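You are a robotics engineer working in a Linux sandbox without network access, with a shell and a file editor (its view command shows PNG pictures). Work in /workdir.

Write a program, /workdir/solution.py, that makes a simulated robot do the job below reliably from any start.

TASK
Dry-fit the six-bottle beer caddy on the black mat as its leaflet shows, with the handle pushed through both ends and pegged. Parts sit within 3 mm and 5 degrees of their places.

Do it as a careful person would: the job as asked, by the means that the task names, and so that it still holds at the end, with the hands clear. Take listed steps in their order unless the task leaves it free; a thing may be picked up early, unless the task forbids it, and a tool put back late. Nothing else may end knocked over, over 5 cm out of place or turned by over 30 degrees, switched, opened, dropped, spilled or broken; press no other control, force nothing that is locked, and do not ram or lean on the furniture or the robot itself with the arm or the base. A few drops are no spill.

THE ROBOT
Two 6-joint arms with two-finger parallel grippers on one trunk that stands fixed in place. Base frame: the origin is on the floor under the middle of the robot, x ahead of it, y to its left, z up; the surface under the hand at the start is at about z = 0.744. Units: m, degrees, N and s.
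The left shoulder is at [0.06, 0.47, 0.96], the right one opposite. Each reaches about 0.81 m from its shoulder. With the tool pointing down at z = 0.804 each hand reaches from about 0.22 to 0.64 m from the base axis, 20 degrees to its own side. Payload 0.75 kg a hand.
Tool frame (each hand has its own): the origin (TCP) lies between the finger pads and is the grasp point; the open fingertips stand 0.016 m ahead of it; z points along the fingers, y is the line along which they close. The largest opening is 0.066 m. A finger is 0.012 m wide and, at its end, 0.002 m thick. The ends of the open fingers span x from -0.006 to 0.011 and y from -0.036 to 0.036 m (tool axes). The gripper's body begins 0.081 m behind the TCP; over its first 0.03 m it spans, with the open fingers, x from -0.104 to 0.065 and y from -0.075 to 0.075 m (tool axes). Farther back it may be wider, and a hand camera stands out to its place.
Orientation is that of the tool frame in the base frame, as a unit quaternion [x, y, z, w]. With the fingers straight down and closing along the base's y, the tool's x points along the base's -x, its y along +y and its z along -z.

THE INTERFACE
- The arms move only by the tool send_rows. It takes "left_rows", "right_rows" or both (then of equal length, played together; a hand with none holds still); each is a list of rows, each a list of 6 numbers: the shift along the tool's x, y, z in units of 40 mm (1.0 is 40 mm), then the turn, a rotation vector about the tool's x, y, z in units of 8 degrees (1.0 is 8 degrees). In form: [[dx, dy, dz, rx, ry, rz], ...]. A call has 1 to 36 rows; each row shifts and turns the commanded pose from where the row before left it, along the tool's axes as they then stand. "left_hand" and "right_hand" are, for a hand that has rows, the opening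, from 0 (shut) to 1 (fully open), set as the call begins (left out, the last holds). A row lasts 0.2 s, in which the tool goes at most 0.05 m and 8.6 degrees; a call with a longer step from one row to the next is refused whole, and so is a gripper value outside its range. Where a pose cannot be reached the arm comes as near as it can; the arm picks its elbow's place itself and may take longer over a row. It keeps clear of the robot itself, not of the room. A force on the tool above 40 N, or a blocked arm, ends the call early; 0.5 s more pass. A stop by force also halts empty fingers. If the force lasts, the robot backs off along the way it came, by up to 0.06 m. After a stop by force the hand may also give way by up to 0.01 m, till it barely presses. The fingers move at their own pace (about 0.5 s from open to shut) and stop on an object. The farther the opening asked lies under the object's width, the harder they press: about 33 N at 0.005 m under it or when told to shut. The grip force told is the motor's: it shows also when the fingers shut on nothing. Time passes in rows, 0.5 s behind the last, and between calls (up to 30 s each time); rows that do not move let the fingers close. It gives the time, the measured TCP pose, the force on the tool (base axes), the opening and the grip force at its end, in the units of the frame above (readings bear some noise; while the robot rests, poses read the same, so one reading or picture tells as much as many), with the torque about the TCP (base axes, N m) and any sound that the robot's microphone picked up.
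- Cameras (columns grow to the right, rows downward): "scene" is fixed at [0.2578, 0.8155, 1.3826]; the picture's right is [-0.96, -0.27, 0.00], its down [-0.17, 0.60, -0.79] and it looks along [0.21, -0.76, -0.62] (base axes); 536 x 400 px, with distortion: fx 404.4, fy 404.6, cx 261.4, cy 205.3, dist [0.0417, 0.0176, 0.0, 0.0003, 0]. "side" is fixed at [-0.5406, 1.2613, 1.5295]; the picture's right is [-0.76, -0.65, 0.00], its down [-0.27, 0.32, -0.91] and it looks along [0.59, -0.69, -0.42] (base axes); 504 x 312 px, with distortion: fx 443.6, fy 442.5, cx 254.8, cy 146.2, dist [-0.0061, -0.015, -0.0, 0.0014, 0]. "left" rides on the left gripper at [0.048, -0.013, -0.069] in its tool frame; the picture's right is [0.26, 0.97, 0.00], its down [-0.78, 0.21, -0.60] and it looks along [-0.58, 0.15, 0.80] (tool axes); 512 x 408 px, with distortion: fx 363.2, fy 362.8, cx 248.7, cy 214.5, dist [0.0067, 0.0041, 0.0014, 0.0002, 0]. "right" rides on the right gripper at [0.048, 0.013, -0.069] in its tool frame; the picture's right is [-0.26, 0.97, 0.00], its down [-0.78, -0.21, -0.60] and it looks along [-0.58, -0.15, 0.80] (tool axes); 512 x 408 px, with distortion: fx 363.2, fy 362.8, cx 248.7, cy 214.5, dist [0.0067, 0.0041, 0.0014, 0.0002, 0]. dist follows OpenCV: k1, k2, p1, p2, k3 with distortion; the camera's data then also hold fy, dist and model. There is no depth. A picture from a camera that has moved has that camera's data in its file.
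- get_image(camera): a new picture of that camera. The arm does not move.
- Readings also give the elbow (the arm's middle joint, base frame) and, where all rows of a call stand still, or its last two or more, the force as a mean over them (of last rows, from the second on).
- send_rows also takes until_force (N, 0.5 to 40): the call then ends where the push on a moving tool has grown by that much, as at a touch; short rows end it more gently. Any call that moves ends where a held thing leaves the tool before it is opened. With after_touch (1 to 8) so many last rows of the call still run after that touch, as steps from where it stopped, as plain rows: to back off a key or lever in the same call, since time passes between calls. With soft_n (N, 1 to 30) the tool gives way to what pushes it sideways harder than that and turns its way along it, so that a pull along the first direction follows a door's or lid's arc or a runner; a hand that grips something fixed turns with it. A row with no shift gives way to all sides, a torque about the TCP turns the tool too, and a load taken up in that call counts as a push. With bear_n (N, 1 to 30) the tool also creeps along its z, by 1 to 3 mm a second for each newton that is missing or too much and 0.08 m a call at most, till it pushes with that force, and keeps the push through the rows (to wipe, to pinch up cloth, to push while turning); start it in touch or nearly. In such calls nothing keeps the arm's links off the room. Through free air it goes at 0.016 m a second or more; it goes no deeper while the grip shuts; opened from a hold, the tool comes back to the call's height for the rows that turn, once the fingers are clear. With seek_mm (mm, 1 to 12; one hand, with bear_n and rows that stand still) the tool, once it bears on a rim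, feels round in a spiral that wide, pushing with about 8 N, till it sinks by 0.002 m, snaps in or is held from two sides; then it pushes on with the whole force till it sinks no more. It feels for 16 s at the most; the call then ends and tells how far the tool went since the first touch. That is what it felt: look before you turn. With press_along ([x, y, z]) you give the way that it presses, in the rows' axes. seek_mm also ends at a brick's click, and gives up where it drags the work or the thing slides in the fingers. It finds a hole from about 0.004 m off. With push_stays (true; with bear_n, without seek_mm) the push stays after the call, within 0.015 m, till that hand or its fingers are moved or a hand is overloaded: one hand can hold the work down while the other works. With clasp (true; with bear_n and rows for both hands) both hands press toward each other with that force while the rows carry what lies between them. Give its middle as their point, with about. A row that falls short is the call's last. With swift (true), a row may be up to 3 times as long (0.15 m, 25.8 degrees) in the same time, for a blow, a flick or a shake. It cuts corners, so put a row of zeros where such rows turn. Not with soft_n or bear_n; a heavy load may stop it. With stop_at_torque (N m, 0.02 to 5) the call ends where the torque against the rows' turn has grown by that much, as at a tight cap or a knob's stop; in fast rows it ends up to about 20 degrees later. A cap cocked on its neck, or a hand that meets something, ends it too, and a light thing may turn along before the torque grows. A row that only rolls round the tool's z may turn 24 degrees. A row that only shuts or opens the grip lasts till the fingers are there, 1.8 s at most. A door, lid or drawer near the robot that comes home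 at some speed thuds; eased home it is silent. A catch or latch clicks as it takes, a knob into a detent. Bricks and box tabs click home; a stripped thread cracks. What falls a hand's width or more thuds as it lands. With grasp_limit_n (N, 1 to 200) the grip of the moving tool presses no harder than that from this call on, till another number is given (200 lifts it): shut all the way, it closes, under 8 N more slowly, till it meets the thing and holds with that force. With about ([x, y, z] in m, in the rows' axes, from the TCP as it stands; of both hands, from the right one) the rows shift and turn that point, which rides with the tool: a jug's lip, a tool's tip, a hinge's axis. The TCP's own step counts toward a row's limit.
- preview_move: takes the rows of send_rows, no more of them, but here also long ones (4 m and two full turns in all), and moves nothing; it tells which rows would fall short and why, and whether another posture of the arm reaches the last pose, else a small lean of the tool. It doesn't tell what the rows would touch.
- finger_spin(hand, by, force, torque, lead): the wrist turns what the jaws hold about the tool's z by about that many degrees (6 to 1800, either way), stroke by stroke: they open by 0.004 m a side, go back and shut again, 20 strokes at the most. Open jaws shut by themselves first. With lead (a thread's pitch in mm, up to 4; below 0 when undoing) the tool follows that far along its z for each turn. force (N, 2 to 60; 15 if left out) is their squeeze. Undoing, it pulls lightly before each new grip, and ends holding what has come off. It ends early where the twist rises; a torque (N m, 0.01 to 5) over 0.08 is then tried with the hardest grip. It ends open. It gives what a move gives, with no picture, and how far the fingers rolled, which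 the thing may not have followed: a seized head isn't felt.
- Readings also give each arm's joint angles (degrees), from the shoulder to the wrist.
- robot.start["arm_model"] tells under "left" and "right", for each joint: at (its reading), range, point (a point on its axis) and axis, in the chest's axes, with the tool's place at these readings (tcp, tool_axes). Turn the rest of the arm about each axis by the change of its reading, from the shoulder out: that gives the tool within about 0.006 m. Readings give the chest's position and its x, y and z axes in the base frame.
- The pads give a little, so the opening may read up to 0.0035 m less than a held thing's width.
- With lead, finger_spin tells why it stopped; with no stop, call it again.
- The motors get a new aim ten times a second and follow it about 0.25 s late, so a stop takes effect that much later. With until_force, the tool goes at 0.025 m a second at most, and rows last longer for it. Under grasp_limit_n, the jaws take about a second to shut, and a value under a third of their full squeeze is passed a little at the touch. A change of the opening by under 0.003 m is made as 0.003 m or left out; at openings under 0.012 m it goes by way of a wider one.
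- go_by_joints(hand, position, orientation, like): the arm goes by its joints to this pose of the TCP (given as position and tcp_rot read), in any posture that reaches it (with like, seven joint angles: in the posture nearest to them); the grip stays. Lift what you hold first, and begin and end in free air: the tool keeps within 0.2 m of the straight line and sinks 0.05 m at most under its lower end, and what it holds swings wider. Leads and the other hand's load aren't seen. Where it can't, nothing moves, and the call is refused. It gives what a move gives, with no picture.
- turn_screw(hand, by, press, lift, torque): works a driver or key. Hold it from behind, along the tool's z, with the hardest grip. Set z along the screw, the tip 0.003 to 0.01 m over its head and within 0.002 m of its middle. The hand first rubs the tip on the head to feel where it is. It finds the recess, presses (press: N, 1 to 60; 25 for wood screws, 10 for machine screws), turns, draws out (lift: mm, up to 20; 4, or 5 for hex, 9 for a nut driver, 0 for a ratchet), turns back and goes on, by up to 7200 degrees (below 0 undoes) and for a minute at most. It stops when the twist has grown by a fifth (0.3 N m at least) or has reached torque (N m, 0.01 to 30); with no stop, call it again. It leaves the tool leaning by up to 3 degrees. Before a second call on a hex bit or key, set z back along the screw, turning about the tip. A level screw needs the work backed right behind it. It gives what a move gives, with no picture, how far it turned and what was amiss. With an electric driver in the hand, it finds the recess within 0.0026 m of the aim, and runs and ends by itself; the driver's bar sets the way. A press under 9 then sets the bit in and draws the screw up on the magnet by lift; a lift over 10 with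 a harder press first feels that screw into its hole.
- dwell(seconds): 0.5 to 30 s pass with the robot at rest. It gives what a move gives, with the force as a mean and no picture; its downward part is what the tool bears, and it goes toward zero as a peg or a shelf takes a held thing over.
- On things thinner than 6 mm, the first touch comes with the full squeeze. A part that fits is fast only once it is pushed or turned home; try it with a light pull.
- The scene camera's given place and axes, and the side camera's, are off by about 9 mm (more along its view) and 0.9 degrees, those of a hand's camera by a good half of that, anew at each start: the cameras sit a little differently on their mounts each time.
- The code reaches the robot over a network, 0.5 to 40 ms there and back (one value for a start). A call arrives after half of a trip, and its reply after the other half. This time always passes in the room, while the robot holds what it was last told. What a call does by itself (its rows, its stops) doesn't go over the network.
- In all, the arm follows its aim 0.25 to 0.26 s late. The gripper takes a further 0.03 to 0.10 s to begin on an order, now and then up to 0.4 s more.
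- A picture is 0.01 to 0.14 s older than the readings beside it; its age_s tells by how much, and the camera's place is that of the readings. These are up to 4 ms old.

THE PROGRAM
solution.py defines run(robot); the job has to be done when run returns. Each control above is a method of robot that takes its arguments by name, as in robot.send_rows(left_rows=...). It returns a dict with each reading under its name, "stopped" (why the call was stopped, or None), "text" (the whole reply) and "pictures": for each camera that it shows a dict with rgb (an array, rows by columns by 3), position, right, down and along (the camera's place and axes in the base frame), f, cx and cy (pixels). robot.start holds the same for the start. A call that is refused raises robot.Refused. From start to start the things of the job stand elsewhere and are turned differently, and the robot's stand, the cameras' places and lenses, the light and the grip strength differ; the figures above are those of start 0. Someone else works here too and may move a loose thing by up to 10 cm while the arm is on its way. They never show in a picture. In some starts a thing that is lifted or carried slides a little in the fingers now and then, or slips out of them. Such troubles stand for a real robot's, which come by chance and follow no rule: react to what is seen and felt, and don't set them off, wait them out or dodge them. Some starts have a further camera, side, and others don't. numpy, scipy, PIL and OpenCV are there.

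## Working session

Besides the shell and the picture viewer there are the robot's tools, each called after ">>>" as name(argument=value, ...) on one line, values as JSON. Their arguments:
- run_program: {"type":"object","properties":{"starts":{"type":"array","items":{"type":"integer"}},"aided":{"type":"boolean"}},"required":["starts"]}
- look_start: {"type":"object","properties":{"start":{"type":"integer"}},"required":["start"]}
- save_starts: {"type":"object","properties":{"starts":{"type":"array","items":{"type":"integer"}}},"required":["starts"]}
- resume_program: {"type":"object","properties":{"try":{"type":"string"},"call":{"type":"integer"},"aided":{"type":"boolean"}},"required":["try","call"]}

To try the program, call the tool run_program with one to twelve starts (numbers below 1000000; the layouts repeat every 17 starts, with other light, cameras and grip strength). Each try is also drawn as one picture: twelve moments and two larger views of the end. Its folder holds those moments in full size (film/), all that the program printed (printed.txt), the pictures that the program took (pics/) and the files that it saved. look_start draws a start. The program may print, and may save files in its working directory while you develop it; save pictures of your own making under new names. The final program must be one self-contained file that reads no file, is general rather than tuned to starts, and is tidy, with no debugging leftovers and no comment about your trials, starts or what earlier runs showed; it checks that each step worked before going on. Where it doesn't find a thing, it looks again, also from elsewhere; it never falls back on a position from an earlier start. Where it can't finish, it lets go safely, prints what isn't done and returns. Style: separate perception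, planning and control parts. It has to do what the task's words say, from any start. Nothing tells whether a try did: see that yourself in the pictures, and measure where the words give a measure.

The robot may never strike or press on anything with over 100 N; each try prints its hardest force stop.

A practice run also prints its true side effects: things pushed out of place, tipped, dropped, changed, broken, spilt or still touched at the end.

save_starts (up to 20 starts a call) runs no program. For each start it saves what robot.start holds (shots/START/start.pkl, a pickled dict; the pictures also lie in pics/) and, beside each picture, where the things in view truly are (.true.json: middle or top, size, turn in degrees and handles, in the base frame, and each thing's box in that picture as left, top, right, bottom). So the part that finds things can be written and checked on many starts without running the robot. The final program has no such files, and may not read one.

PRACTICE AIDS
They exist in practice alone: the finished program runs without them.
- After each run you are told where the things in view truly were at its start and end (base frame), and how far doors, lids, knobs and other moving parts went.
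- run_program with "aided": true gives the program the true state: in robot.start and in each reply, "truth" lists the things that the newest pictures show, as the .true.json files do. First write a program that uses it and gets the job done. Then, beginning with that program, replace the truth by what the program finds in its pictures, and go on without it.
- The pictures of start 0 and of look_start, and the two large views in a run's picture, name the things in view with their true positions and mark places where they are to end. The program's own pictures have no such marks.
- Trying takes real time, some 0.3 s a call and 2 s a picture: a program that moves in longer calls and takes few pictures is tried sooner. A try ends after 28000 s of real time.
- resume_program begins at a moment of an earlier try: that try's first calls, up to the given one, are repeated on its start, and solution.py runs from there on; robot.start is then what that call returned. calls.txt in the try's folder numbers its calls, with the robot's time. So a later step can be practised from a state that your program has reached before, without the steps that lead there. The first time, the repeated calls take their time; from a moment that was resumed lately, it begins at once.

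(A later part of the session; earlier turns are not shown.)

```bash
cd /workdir && cat src/bc_kit.py src/d_belief.py
```

```text
# ---------------------------------------------------------------- the kit and its bench

QUARTER = rz(90 * DEG)
TURNS_Z = [np.eye(4), frame(rz(np.pi))]
TURNS_XZ = TURNS_Z + [frame(rx(np.pi)), frame(ry(np.pi))]
MORTISE, CROSSING, SLOT, POST, BORE = 112, 35.85, 76.1, 84.5, 127.2  # mm from the floor's middle


class Kind:
    """One sort of part: its solid, the turns that leave it unchanged, and its places in the floor's axes."""

    def __init__(self, name, shape, twins, places, red=False):
        self.name, self.shape, self.twins, self.places, self.red = name, shape, np.array(twins), places, red
        volumes = np.prod(2 * shape.boxes.halves, 1)
        self.weight, self.centre = 9.81 * 560 * volumes.sum(), volumes @ shape.boxes.poses[:, :3, 3] / volumes.sum()


def placed(turn, x, y, z):
    return frame(turn, np.array([x, y, z]) * MM)


def floor_kind():
    inner, outer = MORTISE - 6.4, MORTISE + 6.4
    mortises = [oblong(s * inner, s * outer, -40.5, 40.5) for s in (1, -1)]
    with_groove = mirrored([(inner, -3.4), (inner, -40.5), (outer, -40.5), (outer, 40.5), (inner, 40.5), (inner, 3.4)])
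    outline = oblong(-132, 132, -95, 95)
    shape = Shape([Prism("xyz", outline, -18, -6, mortises), Prism("xyz", outline, -6, 0, [with_groove])],
                  boxes=Boxes.spanning((-inner, inner, -40.5, 40.5, -18, 0), (-132, 132, 40.5, 95, -18, 0), (-132, 132, -95, -40.5, -18, 0),
                                       (outer, 132, -40.5, 40.5, -18, 0), (-132, -outer, -40.5, 40.5, -18, 0)))
    return Kind("floor", shape, TURNS_Z, [])


def panel_kind():
    half = [(38, -16), (40, -14), (40, 0), (95, 0), (95, 90), (89.4, 90), (89.4, 103), (87.4, 105), (81.6, 105),
            (79.6, 103), (79.6, 12), (72.6, 12), (72.6, 88.5), (71.1, 90), (63.7, 90), (63.7, 106), (27.8, 206.8),
            (27.3, 222.5), (21.2, 235), (8, 240)]
    side = Boxes.join([Boxes.spanning((79.6, 89.4, -6, 6, 90, 105)),
                       Boxes.spanning((-30, 0, -6, 6, 0, 107)).at(placed(ry(-np.arctan2(35.9, 100.8)), 63.7, 0, 106))])
    boxes = Boxes.join([Boxes.spanning((-40, 40, -6, 6, -16, 0), (-95, 95, -6, 6, 0, 90), (-63.7, 63.7, -6, 6, 90, 106),
                                       (-27.8, 27.8, -6, 6, 106, 240)), *[side.at(turn) for turn in TURNS_Z]])
    shape = Shape([Prism("xzy", mirrored(half), -6, 6, [oblong(-9.7, 9.7, 207.1, 226.6)])], boxes=boxes)
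    return Kind("end panel", shape, TURNS_Z, [placed(QUARTER, s * MORTISE, 0, 0) for s in (1, -1)])


def long_divider_kind():
    outer, inner = CROSSING + 3.45, CROSSING - 3.45
    half = [(102, 0), (105, 3), (105, 76), (outer + 2, 76), (outer, 74), (outer, 41), (inner, 41), (inner, 74),
            (inner - 2, 76)]
    return Kind("long divider", Shape([Prism("xzy", mirrored(half), -3, 3)]), TURNS_Z, [placed(np.eye(3), 0, 0, -6)])


def short_divider_kind():
    half = [(3.5, 35.5), (3.5, 2), (5.5, 0), (67.5, 0), (67.5, 70)]
    return Kind("short divider", Shape([Prism("xzy", mirrored(half), -3, 3)]), TURNS_Z,
                [placed(QUARTER, s * CROSSING, 0, 0) for s in (1, -1)])


def slat_kind(name, heights, red):
    shape = Shape([Prism("xyz", mirrored([(105.2, -6), (105.2, -2.9), (124, -2.9), (124, 2.9), (105.2, 2.9), (105.2, 6)]), -13, 13)],
                  boxes=Boxes.spanning((-105.2, 105.2, -6, 6, -13, 13), (-124, 124, -2.9, 2.9, -13, 13)))
    return Kind(name, shape, TURNS_XZ, [placed(np.eye(3), 0, s * SLOT, z) for z in heights for s in (1, -1)], red)


def rail_kind():
    holes = [oblong(s * MORTISE - 6.7, s * MORTISE + 6.7, -5.6, 5.6) for s in (1, -1)]
    return Kind("top rail", Shape([Prism("xyz", oblong(-130, 130, -16, 16), -5.5, 5.5, holes)]), TURNS_XZ,
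                [placed(np.eye(3), 0, s * POST, 95.5) for s in (1, -1)])


def handle_kind():
    section = mirrored([(8.3, -9), (9, -8.3), (9, 8.3), (8.3, 9)])
    rims = [ring_mark(s * BORE, 0, z, 4.5) for s in (1, -1) for z in (9, -9)]
    return Kind("handle", Shape([Prism("yzx", section, -147.3, 147.3)], rims, rounded=True), TURNS_XZ,
                [placed(np.eye(3), 0, 0, 216.1)])


def peg_kind():
    shape = Shape([Prism("xyz", circle(0, 0, 7.5), 0, 25), Prism("xyz", circle(0, 0, 4), -26, 0)])
    return Kind("peg", shape, [frame(rz(k * 15 * DEG)) for k in range(24)],
                [placed(np.eye(3), s * BORE, 0, 225.1) for s in (1, -1)], red=True)


FLOOR, PANEL, LONG, SHORT = floor_kind(), panel_kind(), long_divider_kind(), short_divider_kind()
PALE, RED = slat_kind("pale slat", (25, 77), False), slat_kind("red slat", (51,), True)
RAIL, HANDLE, PEG = rail_kind(), handle_kind(), peg_kind()
CADDY = Boxes.spanning((-135, 135, -100, 100, 0, 250))  # the room that it takes above its floor

# The bench's axes: the origin on the table under the mat's middle, x away from the robot, y to the left.
TABLE_HEIGHT = 0.74
MAT = Shape([block(-108.5, 108.5, -154.5, 154.5, 0, 2)])
ON_MAT = placed(QUARTER.T, 0, 0, 20)
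NOTCHES = 187.2 + 42.1 * np.arange(6)


def racks():
    """The plates and racks that are screwed to the bench."""
    walls = np.r_[171, np.c_[NOTCHES - 6.6, NOTCHES + 6.6].ravel(), 413]
    comb = [(171, 4), *[(y, z) for a, b in walls.reshape(-1, 2) for y, z in ((a, 10), (a, 19.5), (b, 19.5), (b, 10))][1:-1],
            (413, 4)]
    spans = [(-223.5, -203.4), (-63.2, -43.2)]
    teeth = Boxes.spanning(*[(*span, a, b, 4, 19.5) for span in spans for a, b in walls.reshape(-1, 2)])
    slats = [block(-268, 62, 165, 418, 0, 4), block(26.3, 63, 190.3, 297.7, 4, 25)]
    rails = [block(-273, -119, -140, 140, 0, 4), *[block(-271, -122, s * 75, s * 85, 4, 12) for s in (1, -1)]]
    boards = [block(-266.5, 68, -416, -165, 0, 4),
              *[block(-101, 9, a, b, 4, 21.6) for a, b in ((-201.3, -183), (-261.3, -208.7), (-323, -268.7), (-386.8, -336.6), (-413, -400.2))],
              *[block(-217 + t * 3.7, -217 + t * 15.3, -290.5 + s * 59.5, -290.5 + s * 80, 4, 28) for s in (1, -1) for t in (1, -1)]]
    holes = [ring_mark(44.6, y, 25, 5) for y in (216, 272.2)]
    return [Shape(slats + [Prism("yzx", comb, *span) for span in spans], holes, boxes=Boxes.join([teeth, Shape(slats).boxes])),
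            Shape(rails), Shape(boards)]


RACKS = racks()
# Each part in its rack, with its play there along and across (mm) and in turn (degrees).
RACKED = [(FLOOR, ON_MAT, (6, 6, 2.5)), *[(PANEL, placed(np.eye(3), -47, y, 22), (2, 0.7, 0.3)) for y in (-330.3, -393.8)],
          (LONG, placed(QUARTER, -217, -290.7, 8), (5, 0.5, 0.3)),
          *[(SHORT, placed(np.eye(3), -47, y, 6), (4, 0.7, 0.3)) for y in (-205.3, -265.3)],
          *[(RED if k < 2 else PALE, placed(np.eye(3), -133, y, 23), (7, 0.6, 0.3)) for k, y in enumerate(NOTCHES)],
          *[(RAIL, placed(QUARTER, x, 0, 17.5), (6, 5, 2.5)) for x in (-140, -202)],
          (HANDLE, placed(QUARTER, -260, -10, 21), (15, 6, 2.5))]
# The table, the wall, the leaflet and the neighbours' things, none of which may be touched.
TABLE = Boxes.spanning((-310, 500, -1500, 1500, -60, 0))
TABLE_TOP = Shape([block(-307, 330, -1500, 1500, -40, 0)])
STRAYS = Boxes.spanning((-310, 330, -432, 600, 0, 65))  # where a part may lie while it is not known where
SURROUNDINGS = Boxes.join([
    Boxes.spanning((330, 500, -1500, 1500, 0, 1200), (-310, 330, -1100, -432, 0, 45), (-310, 330, 600, 1500, 0, 140),
                   (130, 330, -1100, -470, 0, 260)),
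    Boxes.spanning((0, 120, -50, 400, 0, 295)).at(placed(ry(28 * DEG), 128, 0, 0))])


# ---------------------------------------------------------------- perception: what is believed, and how surely

def spread(place, turn):
    """Standard deviations of a small step from those of its shift (mm) and turn (degrees)."""
    return np.r_[np.broadcast_to(place, 3) * MM, np.broadcast_to(turn, 3) * DEG]


class Belief:
    """One Kalman filter over the errors of everything that is estimated."""

    def __init__(self):
        self.cov = np.zeros((0, 0))
        self.members = []

    def add(self, member, deviations):
        first = len(self.cov)
        self.cov = np.pad(self.cov, (0, len(deviations)))
        slot = slice(first, len(self.cov))
        self.cov[slot, slot] = np.diag(np.square(deviations))
        self.members.append(member)
        return slot

    def correct(self, step):
        for member in self.members:
            member.correct(step[member.slot])

    def save(self):
        return self.cov.copy(), [member.value.copy() for member in self.members]

    def restore(self, saved):
        self.cov = saved[0].copy()
        for member, value in zip(self.members, saved[1]):
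            member.value = value.copy()

    def gain(self, rows, weights):
        """The columns that the rows touch, and the matrix that turns their weighted sum into a correction."""
        used = np.flatnonzero(np.any(rows != 0, 0))
        info = (rows[:, used].T * weights) @ rows[:, used]
        return used, info, self.cov[:, used] @ np.linalg.inv(np.eye(len(used)) + info @ self.cov[np.ix_(used, used)])

    def narrowed(self, rows, weights):
        """The covariance after measurements with these rows and weights."""
        used, info, gain = self.gain(rows, weights)
        cov = self.cov - gain @ info @ self.cov[used]
        return (cov + cov.T) / 2

    def measure(self, rows, misses, deviations):
        weights = 1 / np.square(deviations)
        used, _, gain = self.gain(rows, weights)
        self.correct(gain @ (rows[:, used].T @ (weights * misses)))
        self.cov = self.narrowed(rows, weights)


class Lens:
    """The errors of a camera's focal length (as a share) and of its centre (pixels)."""

    def __init__(self, belief):
        self.value = np.zeros(3)
        self.slot = belief.add(self, [0.008, 2.0, 2.0])

    def correct(self, step):
        self.value = self.value + step


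class Frame:
    """Something rigid. Its value is its pose in its parent's axes."""

    def __init__(self, belief, parent, value, deviations):
        self.belief, self.parent, self.value = belief, parent, value
        self.slot = belief.add(self, deviations)

    def correct(self, step):
        self.value = self.value @ twist(step)

    @property
    def pose(self):
        return self.value if self.parent is None else self.parent.pose @ self.value

    def motion(self):
        """How each error moves this frame: rows of shift and turn about the base's origin."""
        out = np.zeros((6, len(self.belief.cov))) if self.parent is None else self.parent.motion()
        out[:, self.slot] = adjoint(self.pose)
        return out

    def against(self, other, at):
        """How each error moves this frame against another, in the axes of the pose 'at'."""
        return adjoint(inv(at)) @ (self.motion() - other.motion())

    def doubt(self, other, at=None):
        """Standard deviations of this frame's place and turn against another."""
        rows = self.against(other, self.pose if at is None else at)
        return np.sqrt(np.abs(np.sum(rows @ self.belief.cov * rows, 1)))

    def attach(self, parent):
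        """From now on this frame moves with another parent."""
        change = np.eye(len(self.belief.cov))
        change[self.slot] = self.against(parent, self.pose)
        self.belief.cov = change @ self.belief.cov @ change.T
        self.parent, self.value = parent, inv(parent.pose) @ self.pose

    def relabel(self, turn):
        """Gives the frame other axes."""
        change = np.eye(len(self.belief.cov))
        change[self.slot, self.slot] = adjoint(inv(turn))
        self.belief.cov, self.value = change @ self.belief.cov @ change.T, self.value @ turn

    def disturb(self, deviations, at=None):
        """Adds doubt, given in the axes of the pose 'at'."""
        carry = np.eye(6) if at is None else adjoint(inv(self.pose) @ at)
        self.belief.cov[self.slot, self.slot] += carry * np.square(deviations) @ carry.T

    def reset(self, pose, deviations):
        """Forgets what was known: the frame is at about this pose."""
        self.value = inv(self.parent.pose) @ pose
        self.belief.cov[self.slot] = self.belief.cov[:, self.slot] = 0
        self.disturb(deviations)

    def constrain(self, other, at, misses, deviations):
        """Takes in that this frame has to move by the misses against another, where the deviation is finite."""
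        known = np.isfinite(deviations)
        self.belief.measure(self.against(other, at)[known], np.asarray(misses)[known], deviations[known])


class Body(Frame):
    """A solid in the scene. A part also has a kind."""

    def __init__(self, belief, parent, value, deviations, shape, kind=None):
        super().__init__(belief, parent, value, deviations)
        self.shape, self.kind = shape, kind
        self.lost = self.sought = False
        self.trust = np.zeros(2)  # how far pictures have lately borne out its pose, and its place along its length; 1 is enough
        self.place = None  # where it belongs, in the floor's axes, once it is fitted

    @property
    def root(self):
        """The frame with which this one stands or moves."""
        if self.kind is FLOOR or isinstance(self.parent, Hand):
            return self
        return self.parent

    @property
    def boxes(self):
        return self.shape.boxes.at(self.pose)

    @property
    def may_slide(self):
        return self.place is None and self.shape.radius > 0.1

    @property
    def sureness(self):
        return self.trust.min() if self.may_slide else self.trust[0]

    def play(self):
        """How a part may have shifted unseen, and the pose in whose axes that is told."""
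        if isinstance(self.parent, Hand):
            return spread((6, 1, 6), (2, 6, 2)), self.parent.pose @ frame(place=PAD)
        if self.place is not None and self.kind is not FLOOR:
            return spread((1.5, 1, 3), (2.5, 1, 0.7)), self.pose
        along = 8 if self.kind is FLOOR else max(200 * self.shape.radius, 8)
        return spread((along, 8, 0.5), (0.3, 0.3, 4)), frame(rz(heading(self.pose)), self.pose[:3, 3])


class Hand(Frame):
    """A tool frame. Its value is a wobble on top of the joints' readings, offsets and give under load."""

    WOBBLE, PLAY = spread(0.7, 0.12), np.array([0.12, 0.15, 0.15, 0.25, 0.25, 0.25]) * DEG

    class Joints:
        def __init__(self, belief, linkage):
            self.belief, self.linkage, self.value = belief, linkage, np.zeros(18)
            self.slot = belief.add(self, np.r_[np.array([0.8, 1.0, 1.2, 2, 2, 2]) * DEG, Hand.PLAY,
                                               np.array([0, 0.1, 0.15, 0.5, 0.5, 0.5]) * DEG])
            self.read = np.zeros(6)

        def correct(self, step):
            self.value = self.value + step

        def mix(self, read):
            return np.hstack([np.eye(6), np.eye(6), np.diag(self.linkage.loads(read))])

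        def true(self, read):
            return read + self.mix(read) @ self.value

        def state(self):
            key = (self.read.tobytes(), self.value.tobytes())
            if getattr(self, "key", None) != key:
                q = self.true(self.read)
                self.key, self.known = key, (q, self.linkage.tool(q), self.linkage.screws(q) @ self.mix(self.read))
            return self.known

        @property
        def pose(self):
            return self.state()[1]

        def motion(self):
            out = np.zeros((6, len(self.belief.cov)))
            out[:, self.slot] = self.state()[2]
            return out

    def __init__(self, belief, name):
        self.name, self.linkage = name, Linkage(name)
        super().__init__(belief, Hand.Joints(belief, self.linkage), np.eye(4), self.WOBBLE)
        self.opening = FULL_OPEN

    @property
    def q(self):
        """The joint angles that the arm truly has."""
        return self.parent.state()[0]

    def reading_for(self, q):
        """What the joints read when the tool is truly where the angles q put it."""
        q = self.linkage.joints(self.linkage.tool(q) @ inv(self.value))
        return q - (self.parent.true(q) - q)

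    def follow(self, reply):
        """Takes in a reading; the tool's pose tells the joint angles more finely than they are given."""
        read = np.delete(reply[self.name + "_joint angles"], 2) * DEG
        tool = self.linkage.tool(read)
        told = frame(Rotation.from_quat(reply[self.name + "_tcp_rot"]).as_matrix(), reply[self.name + "_position"])
        rows = np.vstack([adjoint(inv(tool)) @ self.linkage.screws(read) / spread(0.06, 0.035)[:, None], np.eye(6) / (0.03 * DEG)])
        read = read + np.linalg.lstsq(rows, np.r_[gap(tool, told) / spread(0.06, 0.035), np.zeros(6)], rcond=None)[0]
        self.opening = max(reply[self.name + "_gripper_width"], 0)
        self.move(read)

    def move(self, read):
        """The farther the arm moves, the less its old wobble tells."""
        kept = np.exp(-max(norm(read - self.parent.read) - 0.15 * DEG, 0) / 0.6)
        self.parent.read = read
        play = np.arange(6, 12) + self.parent.slot.start
        index, cov = np.r_[play, self.slot], self.belief.cov
        cov[index] *= kept
        cov[:, index] *= kept
        cov[index, index] += (1 - kept ** 2) * np.r_[self.PLAY, self.WOBBLE] ** 2
        self.parent.value[6:12] *= kept
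        self.value = blend(np.eye(4), self.value, kept)

    def boxes(self):
        return Boxes.join([self.linkage.hand(self.opening).at(self.pose), self.linkage.links(self.q)])

    def fingers(self):
        return [(shape, self.pose @ shift(y=side * self.opening / 2)) for side, shape in FINGERS.items()]


class Camera(Frame):
    def __init__(self, belief, parent, value):
        super().__init__(belief, parent, value, spread((6, 6, 10), 0.7) if parent is None else spread((3, 3, 8), 0.55))
        self.lens = Lens(belief)


class World:
    """The robot, the bench and the parts, as far as they are known."""

    def __init__(self, start):
        self.belief = Belief()
        self.hands = {name: Hand(self.belief, name) for name in HANDS}
        self.follow(start)
        self.cameras, self.pictures = {}, {name: Picture(data) for name, data in start["pictures"].items()}
        for name, picture in self.pictures.items():
            hand = self.hands.get(name)
            self.cameras[name] = Camera(self.belief, hand, inv(hand.pose) @ picture.told if hand else picture.told)
        self.bench, self.bodies, self.searching = None, [], False

    def follow(self, reply):
        for hand in self.hands.values():
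            hand.follow(reply)

    def furnish(self, bench):
        """Expects the racks, and the parts in them, on a bench at about this pose."""
        self.bench = Frame(self.belief, None, bench, spread((10, 10, 3), (0.15, 0.15, 1)))
        self.mat = Body(self.belief, self.bench, np.eye(4), spread((5, 5, 0.2), (0.02, 0.02, 2)), MAT)
        self.bodies = [Body(self.belief, self.bench, np.eye(4), spread((1, 1, 0.3), 0.05), shape) for shape in RACKS]
        self.bodies.append(self.mat)
        for kind, pose, play in RACKED:
            part = Body(self.belief, self.bench, pose, spread(0.3, 0.2), kind.shape, kind)
            part.disturb(spread((*play[:2], 0), (0, 0, play[2])))
            self.bodies.append(part)
        for _ in PEG.places:
            self.bodies.append(Body(self.belief, self.bench, np.eye(4), spread(1, 1), PEG.shape, PEG))
            self.bodies[-1].lost = True
        self.floor = self.parts(FLOOR)[0]
        self.floor.place = np.eye(4)

    def parts(self, kind=None):
        return [body for body in self.bodies if body.kind and kind in (None, body.kind)]

    def fitted(self, kind=None):
        return [part for part in self.parts(kind) if part.place is not None]

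    def loose(self, kind=None):
        return [part for part in self.parts(kind) if part.place is None and part.parent is self.bench]

    def lose(self, part):
        part.attach(self.bench)
        part.lost, part.place, part.trust[:] = True, np.eye(4) if part is self.floor else None, 0

    def present(self):
        return [body for body in self.bodies if not body.lost]

    def family(self, body):
        return [each for each in self.present() if body in (each, each.parent)]

    def held(self, hand):
        return next((body for body in self.bodies if body.parent is hand), None)

    def other(self, hand):
        return next(each for each in self.hands.values() if each is not hand)

    def idle(self):
        return [hand for hand in self.hands.values() if not self.held(hand)]

    def overlap(self, body):
        """How deep a body would stick in the other parts."""
        others = [part.boxes for part in self.present() if part.kind and body not in (part, part.parent) and part is not body.parent]
        return -float(body.boxes.clearance(Boxes.join(others), 0))

    def slack(self, body):
        """How much room a body is given beyond its outline."""
        return 4 * MM if body.kind is PEG and body.parent is self.bench else 0.0
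```

```bash
cd /workdir && cat dev/t_slide.py dev/ck.py dev/trace.py dev/ex6.py dev/k.sh
```

```text
exec(open('/workdir/dev/ck.py').read())
run='020_start13'
J=[];f=open('runs/%s/joints.pkl'%run,'rb')
while True:
    try: J.append(pickle.load(f))
    except EOFError: break
ovs=sorted(f for f in glob.glob('runs/%s/ov/*.jpg'%run) if 'regain' not in f)
pics=sorted(f for f in glob.glob('runs/%s/pics/*.png'%run) if '/000_' not in f)
for c0,c,name,kind,i in ((635,638,'right',HANDLE,0),(635,640,'right',HANDLE,0),(666,669,'right',HANDLE,0),(666,671,'right',HANDLE,0),(635,638,'right',RAIL,1),(635,640,'right',RAIL,1),(582,585,'right',RAIL,0)):
    job,_=ck(run,c0);W=job.world
    for h in HANDS:
        W.hands[h].move([j for j in J if j[0]<c and j[1]==h][-1][3])
    k=[i for i,f in enumerate(ovs) if '/%04d_%s'%(c,name) in f][0]
    S=Sighting(W,name,Picture(loaddata(pics[k+len(pics)-len(ovs)])));S.absorb();b=W.parts(kind)[i];p=b.pose
    clue = Clue(S.picture, S.camera.pose, S.arms(), [each for each in W.present() if each is not b])
    steps = frame(place=np.outer(np.arange(-50, 51) * 2 * MM, EX))
    sc = clue.score(Marks(b.shape.edges, b.shape.soft, 400), b.pose @ steps, 2.5, False)
    t=time.time();v=S.evidence[b].votes;S.slide(b);print(c,kind.name,sp(gap(p,b.pose)),v,S.evidence[b].votes,'%.2f s'%(time.time()-t),sc[::5].round(0),sc.max().round(0),(np.argmax(sc)-50)*2)
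exec(open('/workdir/dev/lib.py').read())
class U(pickle.Unpickler):
    def persistent_load(s,k):
        if isinstance(k,dict): return Picture(dict(k,rgb=cv2.imdecode(np.frombuffer(k['rgb'],np.uint8),1)))
        return None if k=='rec' else eval(k,globals())
    def find_class(s,m,n):
        if n.split('.')[0] in globals() and not m.startswith(('numpy','scipy')): return eval(n,globals())
        return super().find_class(m,n)
def ck(run,call): return U(open('/workdir/runs/%s/ck/%d.pkl'%(run,call),'rb')).load()
def st(run,call): return U(open('/workdir/runs/%s/st/%04d.pkl'%(run,call),'rb')).load()
def sp(v): return (np.asarray(v)/spread(1,1)).round(1)
# ---- development tracing (appended to solution.py for practice runs only)
import time,pickle,os,traceback,functools,sys
np.set_printoptions(precision=2,suppress=True,linewidth=200)
LOG=open('log.txt','w');T0=time.time();STATE={'depth':0,'pic':0}
def say(*a): print('%4d %5.0f '%(STATE['rec'].n if 'rec' in STATE else 0,time.time()-T0)+'  '*STATE['depth']+' '.join(map(str,a)),file=LOG,flush=True)
class Rec:
    def __init__(s,robot,n=0): s.robot=robot;s.start=robot.start;s.Refused=robot.Refused;s.n=n;s.wait=0;s.last=robot.start;STATE['rec']=s
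    def __getattr__(s,n):
        if n.startswith('__'): raise AttributeError(n)
        def f(**k):
            t=time.time();r=getattr(s.robot,n)(**k);s.wait+=time.time()-t;s.n+=1
            if n!='get_image':
                s.last=r
                odd=[l for l in r['text'].split('\n') if l.strip() and not l.startswith(('clock','left_','right_','chest')) and 'joints allow' not in l and 'stops so far' not in l]
                if odd or r['stopped']: say('TEXT',odd,r['stopped'])
            return r
        return f
    def __reduce__(s): return (int,())
def nm(b): return b.name if isinstance(b,Hand) else b.kind.name.replace(' ','_')+str(STATE['world'].parts(b.kind).index(b)) if getattr(b,'kind',None) else 'fix'
def sp(v): return (np.asarray(v)/spread(1,1)).round(1)
def wrap(cls,name,before=None,after=None):
    f=getattr(cls,name)
    @functools.wraps(f)
    def g(self,*a,**k):
        if before: say(name,before(self,*a,**k));STATE['depth']+=1
        try: r=f(self,*a,**k)
        except Trouble as e: say(name,'TROUBLE',e);raise
        finally:
            if before: STATE['depth']-=1
        if after:
            m=after(self,r,*a,**k)
            if m is not None: say(name+' ->',m)
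        return r
    setattr(cls,name,g)
def overlay(S,label):
    W=S.world;st=S.stretches(W.present()+list(W.hands.values()));s=2
    im=cv2.resize(S.picture.rgb[...,::-1].astype(np.uint8),None,fx=s,fy=s,interpolation=cv2.INTER_CUBIC)
    for i in range(len(st.pixel)):
        t=st.normal[i,::-1]*[1,-1]*st.length[i]*0.2
        a,b=[tuple(np.round((((st.pixel[i]+k*t)+0.5)*s-0.5)*16).astype(int)) for k in(1,-1)]
        cv2.line(im,a,b,(0,255,0),1,cv2.LINE_AA,4)
    cv2.putText(im,label,(4,30),0,1,(0,255,255),2);os.makedirs('ov',exist_ok=True);cv2.imwrite('ov/%s.jpg'%label,im)
def ev(S): return ' '.join('%s %d/%.2f%s'%(nm(b),e.amount[0],e.support[0],'!' if e.against else '') for b,e in S.evidence.items() if e.amount[0]>60 and b.kind)
def after_look(c,S,name,*a):
    overlay(S,'%04d_%s'%(STATE['rec'].n,name));W=c.world;held=[W.held(h) for h in W.hands.values() if W.held(h)]
    return name+' '+ev(S)+''.join(' | inhand %s'%inhand(p) for p in held)
def inhand(p):
    G=inv(p.value);return '%s'%sp(gap(STATE.get('grip',G)@frame(place=PAD),G@frame(place=PAD)))
def hdesc(h,pose):
    T=pose@h.grip;return '%s c%s tilt %.0f head %.0f q%s cost %.1f'%(h.hand.name,(apply(h.grip,PAD)/MM).round(0),np.arccos(-T[2,2])/DEG,np.arctan2(T[1,2],T[0,2])/DEG,(h.hand.linkage.joints(T)/DEG).round(0),h.cost)
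def st_arm(d,pose=None):
    n=d.hand.name;r=STATE['rec'].last;e='' if pose is None else 'err %s %.1f'%(((d.hand.pose[:3,3]-pose[:3,3])/MM).round(1),norm(gap(pose,d.hand.pose)[3:])/DEG)
    return '%s %s lead %s F %s w %.1f'%(n,e,((d.linkage.joints(d.aim)-d.hand.parent.read)/DEG),np.round(r[n+'_contact_force']),r[n+'_gripper_width']*1000)
wrap(Crew,'look',None,after_look)
wrap(Sighting,'regain',None,lambda S,r,b,*a:(overlay(S,'%04d_regain'%STATE['rec'].n),nm(b),r)[1:])
wrap(Drive,'travel',None,lambda d,r,space,c,*a:'%d corners q%s '%(len(c),(c[-1]/DEG).round(0))+st_arm(d,d.linkage.tool(c[-1])))
wrap(Drive,'glide',None,lambda d,r,poses,*a,**k:st_arm(d,poses[-1]))
wrap(Drive,'settle',lambda d,pose,at,tol,*a:sp(gap(np.eye(4),inv(at)@pose@inv(d.hand.pose)@at)),lambda d,r,pose,at,tol,*a:(sp(gap(np.eye(4),inv(at)@pose@inv(d.hand.pose)@at))))
wrap(Drive,'grip',None,lambda d,r,*a,**k:st_arm(d))
def _take(H,h): STATE['grip']=h.grip;return nm(H.part)+' '+hdesc(h,H.part.pose)
wrap(Handling,'take',_take,lambda H,r,h:r and inhand(H.part))
def _fit(H,h): STATE['grip']=h.twin@STATE.get('grip',h.grip);return nm(H.part)+' fitting %.1f '%h.fitting.cost+hdesc(h,h.fitting.outline()[-1]@h.twin)
wrap(Handling,'fit',_fit,lambda H,r,h:(sp(gap(H.place,H.part.value)),'floor',sp(gap(H.world.mat.pose@ON_MAT,H.world.floor.pose))))
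wrap(Handling,'line_up',lambda H,f,s:'',lambda H,r,f,s:'doubt %.2f'%H.question(f,s).doubt())
wrap(Handling,'stroke',lambda H,f,s:'',lambda H,r,f,s:r)
wrap(Handling,'remainder',None,lambda H,r,f,s:'%.1f of %.1f astray %.1f off %s'%(r[0]/MM,s.slack/MM,r[1]/MM,sp(gap(f.seat(s.mate)@s.path[-1],H.part.pose))))
wrap(Handling,'back_out',lambda H,f:'');wrap(Handling,'put_down',lambda H:'');wrap(Handling,'approach',None,lambda H,r,h:'REPLAN' if r is None else None)
def onb(T): b=inv(STATE['world'].bench.pose)@T;return '%s x%s z%s'%((b[:3,3]/MM+[552,-2,740]).round(0),b[:3,0].round(2),b[:3,2].round(2))
wrap(Search,'seek',lambda S,p:nm(p),lambda S,r,p:(p.lost,onb(p.pose)))
wrap(Search,'sweep',lambda S,u:'%.0f'%u.odds.sum())
wrap(Crew,'inspect',lambda C,p,*a:nm(p)+' trust %s'%p.trust,lambda C,r,p,*a:'trust %s'%p.trust)
wrap(Finder,'best',None,lambda F,r,p:'%s score %.0f wit %d %s'%(onb(r[0]),r[1],len(F.witnesses(p,r[0])),[tuple(int(v[0]) for v in c.weigh(Marks(p.shape.edges,p.shape.soft,300),r[0][None],1.5,p.kind.red)) for c in F.clues]))
wrap(Job,'recover',lambda J:'');wrap(Job,'adopt',None,lambda J,r,p,pl:(nm(p),r,sp(misfit(J.world,p,pl)[0])) if norm(misfit(J.world,p,pl)[0][:3])<.1 else None)
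def _slide(S,b): STATE['pre']=b.pose
_sl=Sighting.slide
def _slide(S,b):
    p=b.pose;_sl(S,b)
    if not np.array_equal(p,b.pose): say('regain slide True',nm(b),sp(gap(p,b.pose)))
Sighting.slide=_slide
wrap(Planner,'plan',None,lambda P,r:[(h.hand.name,round(float(h.cost),1)) for h in r])
wrap(Handling,'drag',lambda H,h,t:h.name,lambda H,r,h,t:('floor',sp(gap(H.world.mat.pose@ON_MAT,H.world.floor.pose))))
def _send(d,r,aims,*a,**k):
    p=d.world.held(d.hand)
    with open('joints.pkl','ab') as f: pickle.dump((STATE['rec'].n,d.hand.name,np.array([d.linkage.joints(x) for x in aims]),d.hand.parent.read,d.lead.way,d.lead.terms(d.hand.parent.read,d.lead.way),STATE['rec'].last['clock'],STATE['rec'].last[d.hand.name+'_contact_force'],sys._getframe(2).f_locals.get('free')),f)
wrap(Drive,'send',None,_send)
wrap(Lookout,'best',None,lambda L,r,*a,**k:'%s promise %.2f'%(L.hand.name,r[1]))
def dump(obj,path,keep=None):
    os.makedirs(os.path.dirname(path),exist_ok=True)
    known={id(Hand.Joints):'Hand.Joints'}
    for k,v in list(globals().items()):
        if isinstance(v,(Kind,Shape)) and k.isupper() or isinstance(v,type) and v.__module__==Kind.__module__: known[id(v)]=k
        if isinstance(v,Kind) and k.isupper():
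            known[id(v.shape)]=k+'.shape'
            for i,p in enumerate(v.places): known[id(p)]='%s.places[%d]'%(k,i)
    for i,v in enumerate(RACKS): known[id(v)]='RACKS[%d]'%i
    class P(pickle.Pickler):
        def persistent_id(s,o):
            if isinstance(o,Rec): return 'rec'
            if id(o) in known: return known[id(o)]
            if isinstance(o,Sighting): return 'None'
            if isinstance(o,Picture):
                t=o.told;rgb=o.rgb if o is keep else 0*o.rgb
                return dict(rgb=cv2.imencode('.png',rgb.astype(np.uint8))[1].tobytes(),f=o.given[0,0],fy=o.given[0,1],cx=o.given[1,0],cy=o.given[1,1],dist=o.dist,right=t[:3,0],down=t[:3,1],along=t[:3,2],position=t[:3,3])
    P(open(path,'wb')).dump(obj)
def checkpoint(obj,label):
    n=STATE['rec'].n;say('CHECKPOINT',label,n);dump(obj,'ck/%d.pkl'%n)
_look=Crew.look
def _look2(C,name,recent=None):
    STATE['recent']=recent;return _look(C,name,recent)
Crew.look=_look2
_abs=Sighting.absorb
def _abs2(S):
    if 'world' in STATE: dump((S.world,S.name,S.picture,STATE.get('recent')),'st/%04d.pkl'%STATE['rec'].n,S.picture)
    return _abs(S)
Sighting.absorb=_abs2
def unpersist(k):
    if isinstance(k,dict): return Picture(dict(k,rgb=cv2.imdecode(np.frombuffer(k['rgb'],np.uint8),1)))
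    return STATE.get('rec') if k=='rec' else eval(k,globals())
def restore(path):
    class U(pickle.Unpickler):
        def persistent_load(s,k): return unpersist(k)
    return U(open(path,'rb')).load()
def run(robot):
    cfg=eval(open('/workdir/dev/cfg').read());R=Rec(robot,cfg.get('call',0))
    try:
        if cfg.get('run'):
            J,first=restore('/workdir/runs/%s/ck/%d.pkl'%(cfg['run'],cfg['call']));J.sightings=[]
        else: J,first=Job(R),0
        STATE['world']=J.world;steps=J.steps();persist=Job.persist
        def traced(J,*step):
            k=next((k for k,s in enumerate(steps) if s is not None and len(s)==len(step) and all(a is b or a==b if not isinstance(a,np.ndarray) else a is b for a,b in zip(s[:4],step))),None)
            if k is not None: checkpoint((J,k),'%d %s'%(k,step[1].name if len(step)>1 else step[0].__name__))
            return persist(J,*step)
        Job.persist=traced;Job.steps=lambda J:steps[first:cfg.get('until',99)]
        J.run()
        for p in J.world.fitted(): say('END',nm(p),sp(gap(p.place,p.value) if p.kind is not FLOOR else gap(J.world.mat.pose@ON_MAT,p.pose)),'trust %s'%p.trust)
    except Exception: traceback.print_exc()
    print('calls',R.n,'wait %.0f total %.0f'%(R.wait,time.time()-T0))
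#!/bin/bash
# k.sh run [from] [to] : key lines of the log
W=${W:-150} /workdir/dev/lg.sh $1 $2 $3 | grep -v "TEXT ..stops so far[^,]*, the hardest at [0-9]* N.. None\|glide TROUBLE\|send TROUBLE" | grep "TROUBLE\| fit \|remainder\|adopt\|take [a-z]\|seek\|CHECK\|TEXT\|regain.*True\|END" | sed "s/remainder ->/rem/; s/fitting /f/; s/ of [0-9.]* astray/ a/; s/^ *\([0-9]*\) *[0-9]* */\1 /"
```

```bash
cd /workdir && cat src/h_fit.py src/k_drive.py
```

```text
# ---------------------------------------------------------------- planning: how each part goes in

def offset(point, place, turn=(0, 0, 0)):
    """A turn (degrees) about a point of a part, and then a shift (both mm)."""
    return moved(about(np.array(point) * MM, rot(np.array(turn) * DEG)), np.array(place) * MM)


class Stage:
    """One stroke of a fitting: the part's poses, as offsets from its seat, on the way into one support."""

    def __init__(self, mate, tolerance, path, slack, way=-EZ):
        """tolerance: of the first pose, or None where the joint guides; slack: how short (mm) the stroke may end."""
        self.mate, self.tolerance, self.path, self.slack, self.way = mate, tolerance, path, slack * MM, way


class Fitting:
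    """One manner of putting a part into its place."""

    def __init__(self, world, place, mates, entry, stages, cost=0.0, end=0):
        """mates: (support, point of the joint in the seated part's axes); stages: a function of the wiggle (mm);
        end: the end of the part that the hand should keep away from."""
        self.world, self.place, self.entry, self.stages, self.cost, self.end = world, place, entry, stages, cost, end
        self.mates = [(support, np.array(point) * MM) for support, point in mates]

    def seat(self, mate=0):
        """The part's pose when it sits in its supports as these stand."""
        nominal = self.world.floor.pose @ self.place
        points = np.array([point for _, point in self.mates])
        sockets = np.array([local(nominal, apply(support.pose @ inv(support.place) @ self.place, point))
                            for support, point in self.mates])
        turn = rot(np.cross(unit(points[-1] - points[0]), unit(sockets[-1] - sockets[0])))
        return nominal @ frame(turn, sockets[mate] - turn @ points[mate])

    def outline(self):
        """The part's poses from the entry on, without the wiggles."""
        poses = [self.entry]
        for pose in (pose for stage in self.stages(0) for pose in (stage.path[0], stage.path[-1])):
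            count = int(norm(gap(poses[-1], pose) / spread(35, 15)) + 0.9)
            poses += [blend(poses[-1], pose, (k + 1) / count) for k in range(count)]
        return self.seat() @ np.array([*poses[:-1], pose])

    def way_to(self, pose):
        """The outline from the entry to a pose that lies about on it, and how far off that is (1 is just tolerable)."""
        outline = self.outline()
        distances = [norm(gap(each, pose) / spread(30, 25)) for each in outline]
        return np.array([*outline[:max(np.argmin(distances), 1)], pose]), min(distances)


def panel_fittings(world, place):
    tip = (0, 0, -16)

    def stages(wiggle):
        lean = (2.5, 0, 0)
        strokes = [(0, 0, 21), (0, 0, 14.5), (0, wiggle, 13.5), (0, -wiggle, 12.5), (0, 0, 9)]
        path = [offset(tip, stroke, lean) for stroke in strokes]
        return [Stage(0, spread((1, 0.35, 2), (1, 1, 0.3)), path, 4),
                Stage(0, None, [path[-1], offset(tip, (0, 0, 6)), offset(tip, (0, 0, -2))], 4)]

    return [Fitting(world, place, [(world.floor, tip)], offset(tip, (0, 0, 45)), stages)]


def long_divider_fittings(world, place):
    """It passes between the end panels askew, and may lean toward the robot until it stands in the groove."""
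    foot = (0, 0, 0)

    def fitting(lean, skew_):
        def pose(across, up, turn=0):
            dip = 105 * abs(np.sin(turn * DEG)) * np.sin(lean * DEG)
            return offset(foot, (0, across, up + dip), (lean, 0, 0)) @ frame(rz(turn * DEG))

        def stages(wiggle):
            path = [pose(0, 12, skew_ / 5), pose(0, 11), pose(0, 4.5), pose(wiggle, 3.5), pose(-wiggle, 2.5), pose(0, 0)]
            return [Stage(0, spread((0.6, 0.5, 2), (2, 0.4, 0.4)), path, 5)]

        return Fitting(world, place, [(world.floor, foot)], pose(0, 25, skew_), stages, lean / 10)

    return [fitting(lean, skew_) for lean in (0, 8, 14, 19, 24) for skew_ in (42, -42)]


def short_divider_fittings(world, place):
    top = (0, 0, 70)

    def stages(wiggle):
        strokes = [(0, 0, 75), (0, 0, 67), (wiggle / 2, wiggle / 2, 66), (-wiggle / 2, -wiggle / 2, 65), (0, 0, 58)]
        path = [offset(top, stroke) for stroke in strokes]
        return [Stage(0, spread((0.8, 0.8, 2), 0.7), path, 6), Stage(0, None, [path[-1], offset(top, (0, 0, -2))], 4)]

    return [Fitting(world, place, [(world.fitted(LONG)[0], top)], offset(top, (0, 0, 100)), stages)]


def panel_mates(world, place, end, height):
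    """The joints with both end panels, the one at the given end first."""
    panels = sorted(world.fitted(PANEL), key=lambda panel: -end * panel.place[0, 3])
    return [(panel, (side * MORTISE, 0, height - place[2, 3] / MM)) for panel, side in zip(panels, (end, -end))]


def spanning(end, height, along, first, second, across=0):
    """The offset of a part between the panels whose ends are so much (mm) above the height."""
    return offset((0, 0, 0), (along, across, height + (first + second) / 2), (0, end * (first - second) / (2 * MORTISE) / -DEG, 0))


def slat_fittings(world, place):
    """One shoulder goes in first and leans its panel outward a little, which makes room for the other.

    The tenons are then laid against the posts, which lead them into the slots. Where the hand cannot follow, it slides down."""
    lift, outward = 118 - place[2, 3] / MM, np.sign(place[1, 3])

    def fitting(end, drop):
        def stages(wiggle):
            strokes = [(-3, -0.7, 5, 14), (-3, -0.7, -10, 6), (0.5 + wiggle, -0.4, -10, 5), (0.5 + wiggle, -0.4, -10, -6),
                       (-0.5, wiggle, -11, -8), (-0.5, wiggle, -21, -17), (-0.5, wiggle / 2, -26, -21)]
            path = [spanning(end, lift, end * along, first, second, outward * across) for along, across, first, second in strokes]
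            lowering = [Stage(0, None, [path[-1], shift(z=(drop - 1) * MM)], 4)] if drop < lift - 26 else []
            return [Stage(0, spread((0.7, 0.7, 2), (1, 0.5, 0.25)), path, 4), *lowering]

        return Fitting(world, place, panel_mates(world, place, end, 100), spanning(end, lift, 0, 25, 30), stages, drop / 15, end)

    return [fitting(end, drop) for end in (1, -1) for drop in (*range(0, int(lift) - 30, 22), lift - 26)]


def rail_fittings(world, place):
    def fitting(end):
        def stages(wiggle):
            first = [(0, 4, 17), (0, -1.5, 12), (wiggle, -2.5, 11), (-wiggle, -3.5, 10), (0, -7, 6)]
            second = [(0, -7, 5), (0, -8, -1.5), (wiggle, -9, -2.5), (-wiggle, -9, -3.5), (0, -11, -9), (0, -16, -16)]
            return [Stage(mate, spread((0.35, 0.8, 2), (1, 0.5, 0.25)),
                          [spanning(end, 15, end * along, a, b) for along, a, b in strokes], 4)
                    for mate, strokes in enumerate((first, second))]

        return Fitting(world, place, panel_mates(world, place, end, 105), spanning(end, 15, 0, 25, 35), stages, end=end)

    return [fitting(end) for end in (1, -1)]


def handle_fittings(world, place):
    def fitting(end):
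        def pose(reached, across=0, up=0):
            return offset((0, 0, 0), (end * (reached - 147.3), across, up + 0.75))

        def stages(wiggle):
            def through(mate, face):
                strokes = [(-5, 0, 0), (1.5, 0, 0), (2, wiggle, wiggle), (2.5, -wiggle, wiggle), (3, -wiggle, -wiggle),
                           (3.5, wiggle, -wiggle), (4, 0, 0), (9, 0, 0)]
                return Stage(mate, spread((2, 0.35, 0.35), 0.6), [pose(face + a, b, c) for a, b, c in strokes], 4, end * EX)

            def onward(mate, stops, slack):
                return [Stage(mate, None, [pose(a), pose(b)], slack, end * EX) for a, b in zip(stops, stops[1:])]

            return [through(0, -118), *onward(0, (-109, -95, -50, 20, 90), 5), through(1, 106),
                    *onward(1, (115, 128), 4), *onward(1, (128, 147.3), 0.9)]

        return Fitting(world, place, panel_mates(world, place, -end, 216.1), pose(-150), stages, end=end)

    return [fitting(end) for end in (1, -1)]


def peg_fittings(world, place):
    """Once its pin is in the bore, the peg draws the handle to where its head clears the panel."""
    tip, panel = (0, 0, -26), min(world.fitted(PANEL), key=lambda each: norm(each.place[:3, 3] - place[:3, 3]))

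    def fitting(drop):
        def stages(wiggle):
            strokes = [(0, 0, 30), (0, 0, 24.5), (wiggle, 0, 24), (0, wiggle, 23.5), (-wiggle, 0, 23), (0, -wiggle, 22.5),
                       (0, 0, 22), (0, 0, 17)]
            path = [offset(tip, stroke) for stroke in strokes]
            return [Stage(0, spread((0.3, 0.3, 2), (1.5, 1.5, 30)), path, 4), Stage(1, None, [path[-1], path[-1], shift(z=drop * MM)], 4)]

        return Fitting(world, place, [(world.fitted(HANDLE)[0], tip), (panel, tip)], offset(tip, (0, 0, 55)), stages, drop / 15)

    return [fitting(drop) for drop in (1, 8, 15)]


# The leaflet's steps after the floor: a kind, its fittings, and which of its places are filled, the far ones first.
STEPS = [(PANEL, panel_fittings, (0, 1)), (LONG, long_divider_fittings, (0,)), (SHORT, short_divider_fittings, (0, 1)),
         (PALE, slat_fittings, (0, 1)), (RED, slat_fittings, (0, 1)), (PALE, slat_fittings, (2, 3)),
         (RAIL, rail_fittings, (0, 1)), (HANDLE, handle_fittings, (0,)), (PEG, peg_fittings, (0, 1))]


# ---------------------------------------------------------------- control: moving the soft arms

class Lead:
    """How far each joint's command has to run ahead of the joint, learnt as the arm moves.

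    Its terms: friction against the joint's way, sag under the arm's weight and under the load, a bias, and a local rest."""

    LOCAL = np.array([0.05, 0.15, 0.15, 0.12, 0.12, 0.1]) * DEG

    def __init__(self, linkage):
        self.linkage = linkage
        self.value = np.array([[0.15, 0, 0, 0], [0.81, -0.1, -0.25, -0.27], [0.4, -0.05, -0.3, -0.09],
                               [0.13, -0.69, -1.5, 0], [0.12, -0.25, -1, -0.1], [0.1, 0, -1.5, 0]]) * DEG
        doubt = np.array([[0.07, 0, 0, 0.08], [0.2, 0.04, 0.15, 0.2], [0.15, 0.06, 0.2, 0.2],
                          [0.07, 0.3, 1, 0.15], [0.07, 0.25, 0.7, 0.15], [0.07, 0, 1, 0.15]]) * DEG
        self.value = np.c_[self.value, np.zeros(6)]
        self.cov = np.array([np.diag(np.square(row)) for row in np.c_[doubt, self.LOCAL]])
        self.way, self.q = np.zeros(6), np.zeros(6)
        self.load = (0.0, np.zeros(3))  # its weight, and its centre in the tool's axes

    def kept(self, q):
        return np.exp(-norm(q - self.q) / 0.7)

    def terms(self, q, way):
        centre = apply(self.linkage.tool(q), self.load[1])
        load = -self.load[0] * np.r_[EZ, np.cross(centre, EZ)] @ self.linkage.screws(q)
        return np.c_[way, self.linkage.loads(q), load, np.ones(6), np.full(6, self.kept(q))]

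    def at(self, q, way):
        return np.sum(self.terms(q, way) * self.value, 1)

    def learn(self, q, way, lead, joints):
        kept, self.q = self.kept(q), q
        self.value[:, -1] *= kept
        self.cov[:, -1] *= kept
        self.cov[:, :, -1] *= kept
        self.cov[:, -1, -1] += (1 - kept ** 2) * self.LOCAL ** 2
        for j, terms in zip(np.flatnonzero(joints), self.terms(q, way)[joints]):
            gain = self.cov[j] @ terms / (terms @ self.cov[j] @ terms + (0.06 * DEG) ** 2)
            self.value[j] += gain * np.clip(lead[j] - terms @ self.value[j], -0.7 * DEG, 0.7 * DEG)
            self.cov[j] -= np.outer(gain, terms @ self.cov[j])


class Drive:
    """Moves one arm so that its tool truly gets to where it is sent."""

    def __init__(self, robot, world, hand):
        self.robot, self.world, self.hand, self.linkage = robot, world, hand, hand.linkage
        self.lead = Lead(hand.linkage)
        self.aim = self.linkage.tool(hand.parent.read)
        self.shut = False
        self.drift = np.inf  # how many calls ago the commanded pose was set outright

    def sync(self):
        """Sets the commanded pose outright, since rows only tell changes to it."""
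        read = self.hand.parent.read
        if np.isinf(self.drift):
            self.lead.way = np.zeros(6)
            self.aim = self.linkage.tool(read + self.lead.at(read, self.lead.way))
        with suppress(self.robot.Refused):
            reply = self.robot.go_by_joints(hand=self.hand.name, position=self.aim[:3, 3].tolist(),
                                            orientation=Rotation.from_matrix(self.aim[:3, :3]).as_quat().tolist(),
                                            like=np.insert(read / DEG, 2, 0).tolist())
            self.world.follow(reply)
            self.drift = np.inf if reply["stopped"] else 0

    def send(self, aims, opening=None, **options):
        """Plays rows through commanded poses."""
        rows = []
        for aim in aims:
            step = gap(self.aim, aim)
            count = int(max(norm(step[:3]) / 0.049, norm(step[3:]) / (8.5 * DEG))) + 1
            for k in range(count):
                pose = blend(self.aim, aim, 1 / (count - k))
                rows.append((gap(self.aim, pose) / spread(40, 8)).tolist())
                self.aim = pose
        if opening is not None:
            self.shut = opening == 0
            options[self.hand.name + "_hand"] = float(np.clip(opening / FULL_OPEN, 0, 1))
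        for first in range(0, len(rows), 36):
            reply = self.robot.send_rows(**{self.hand.name + "_rows": rows[first:first + 36]}, **options)
            self.world.follow(reply)
            self.drift += 1
            if reply["stopped"]:
                self.drift = np.inf
                self.sync()
            for hand in self.world.hands.values():
                part = self.world.held(hand)
                if part and hand.opening < EMPTY:
                    self.world.lose(part)
                    raise Trouble(f"the {part.kind.name} slipped out of the {hand.name} hand")
            if reply["stopped"]:
                raise Trouble(f"the {self.hand.name} arm was stopped: {reply['stopped']}")

    def play(self, path, opening=None, free=True):
        """Leads the joints through true angles, one set for each row."""
        part = self.world.held(self.hand)
        self.lead.load = (part.kind.weight, apply(part.value, part.kind.centre)) if part and part.kind is not FLOOR else (0.0, np.zeros(3))
        begin = last = self.hand.parent.read
        command, way, aims = self.linkage.joints(self.aim), self.lead.way, []
        travelled = np.zeros(6)
        for q in path:
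            read = self.hand.reading_for(q)
            moving = np.abs(read - last) > np.where(np.sign(read - last) == way, 0.02, 0.06) * DEG
            turned = moving & (np.sign(read - last) != way)
            travelled = np.where(turned, 0, travelled) + np.abs(read - last) * moving
            way, last = np.where(moving, np.sign(read - last), way), np.where(moving, read, last)
            command = np.where(moving, read + self.lead.at(read, way), command)
            aims.append(self.linkage.tool(command))
        self.lead.way = way
        self.send(aims, opening)
        read = self.hand.parent.read
        if free and np.isfinite(self.drift):
            self.lead.learn(read, way, command - read, (travelled > 0.04 * DEG) & (np.abs(read - begin) > 0.04 * DEG))

    def travel(self, space, corners, opening=None):
        """Goes through free air along a route."""
        if np.isinf(self.drift) or (self.drift > (30 if space.load else 5) and space.clearance(self.hand.q) >= 0.6 * space.SAFE):
            self.sync()
        self.play(space.paced(corners), opening)

    def glide(self, poses, pace=8 * MM, opening=None, free=True):
        """Goes in straight lines through tool poses, by so much in each row."""
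        line, last = [], self.hand.pose
        for pose in poses:
            step = gap(last, pose)
            count = int(max(norm(step[:3]), norm(step[3:]) * 0.2) / pace) + 1
            line += [blend(last, pose, (k + 1) / count) for k in range(count)]
            last = pose
        self.play(self.linkage.joints(np.array(line + line[-1:])), opening, free)

    def settle(self, pose, at, tolerance, tries=4):
        """Trims the tool to a pose, within a tolerance at the pose 'at'. Shoulder and elbow turn back only if they must."""
        for left in range(tries, -1, -1):
            miss = gap(np.eye(4), inv(at) @ pose @ inv(self.hand.pose) @ at) / tolerance
            if np.abs(miss).max() < 1 or not left:
                break
            rows = adjoint(inv(at)) @ self.linkage.screws(self.hand.q) / tolerance[:, None]
            choices = []
            for stiff in ((), (1,), (2,), (1, 2)):
                ease = np.where(np.isin(np.arange(6), stiff), 1e-4, 0.7) * DEG
                step = np.linalg.solve(rows.T @ rows + np.diag(ease ** -2), rows.T @ miss)
                back = (step * self.lead.way < -0.01 * DEG)[1:3]
                choices.append((np.abs(rows @ step - miss).max() + 0.6 * back.sum(), step))
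            self.play([self.hand.q + min(choices, key=lambda choice: choice[0])[1]] * 2)
        if norm((miss * tolerance)[:3]) > 5 * MM:
            self.drift = np.inf
            raise Trouble(f"the {self.hand.name} hand does not get to where it is sent")

    def grip(self, opening, **options):
        self.send([self.aim], opening, **options)
```

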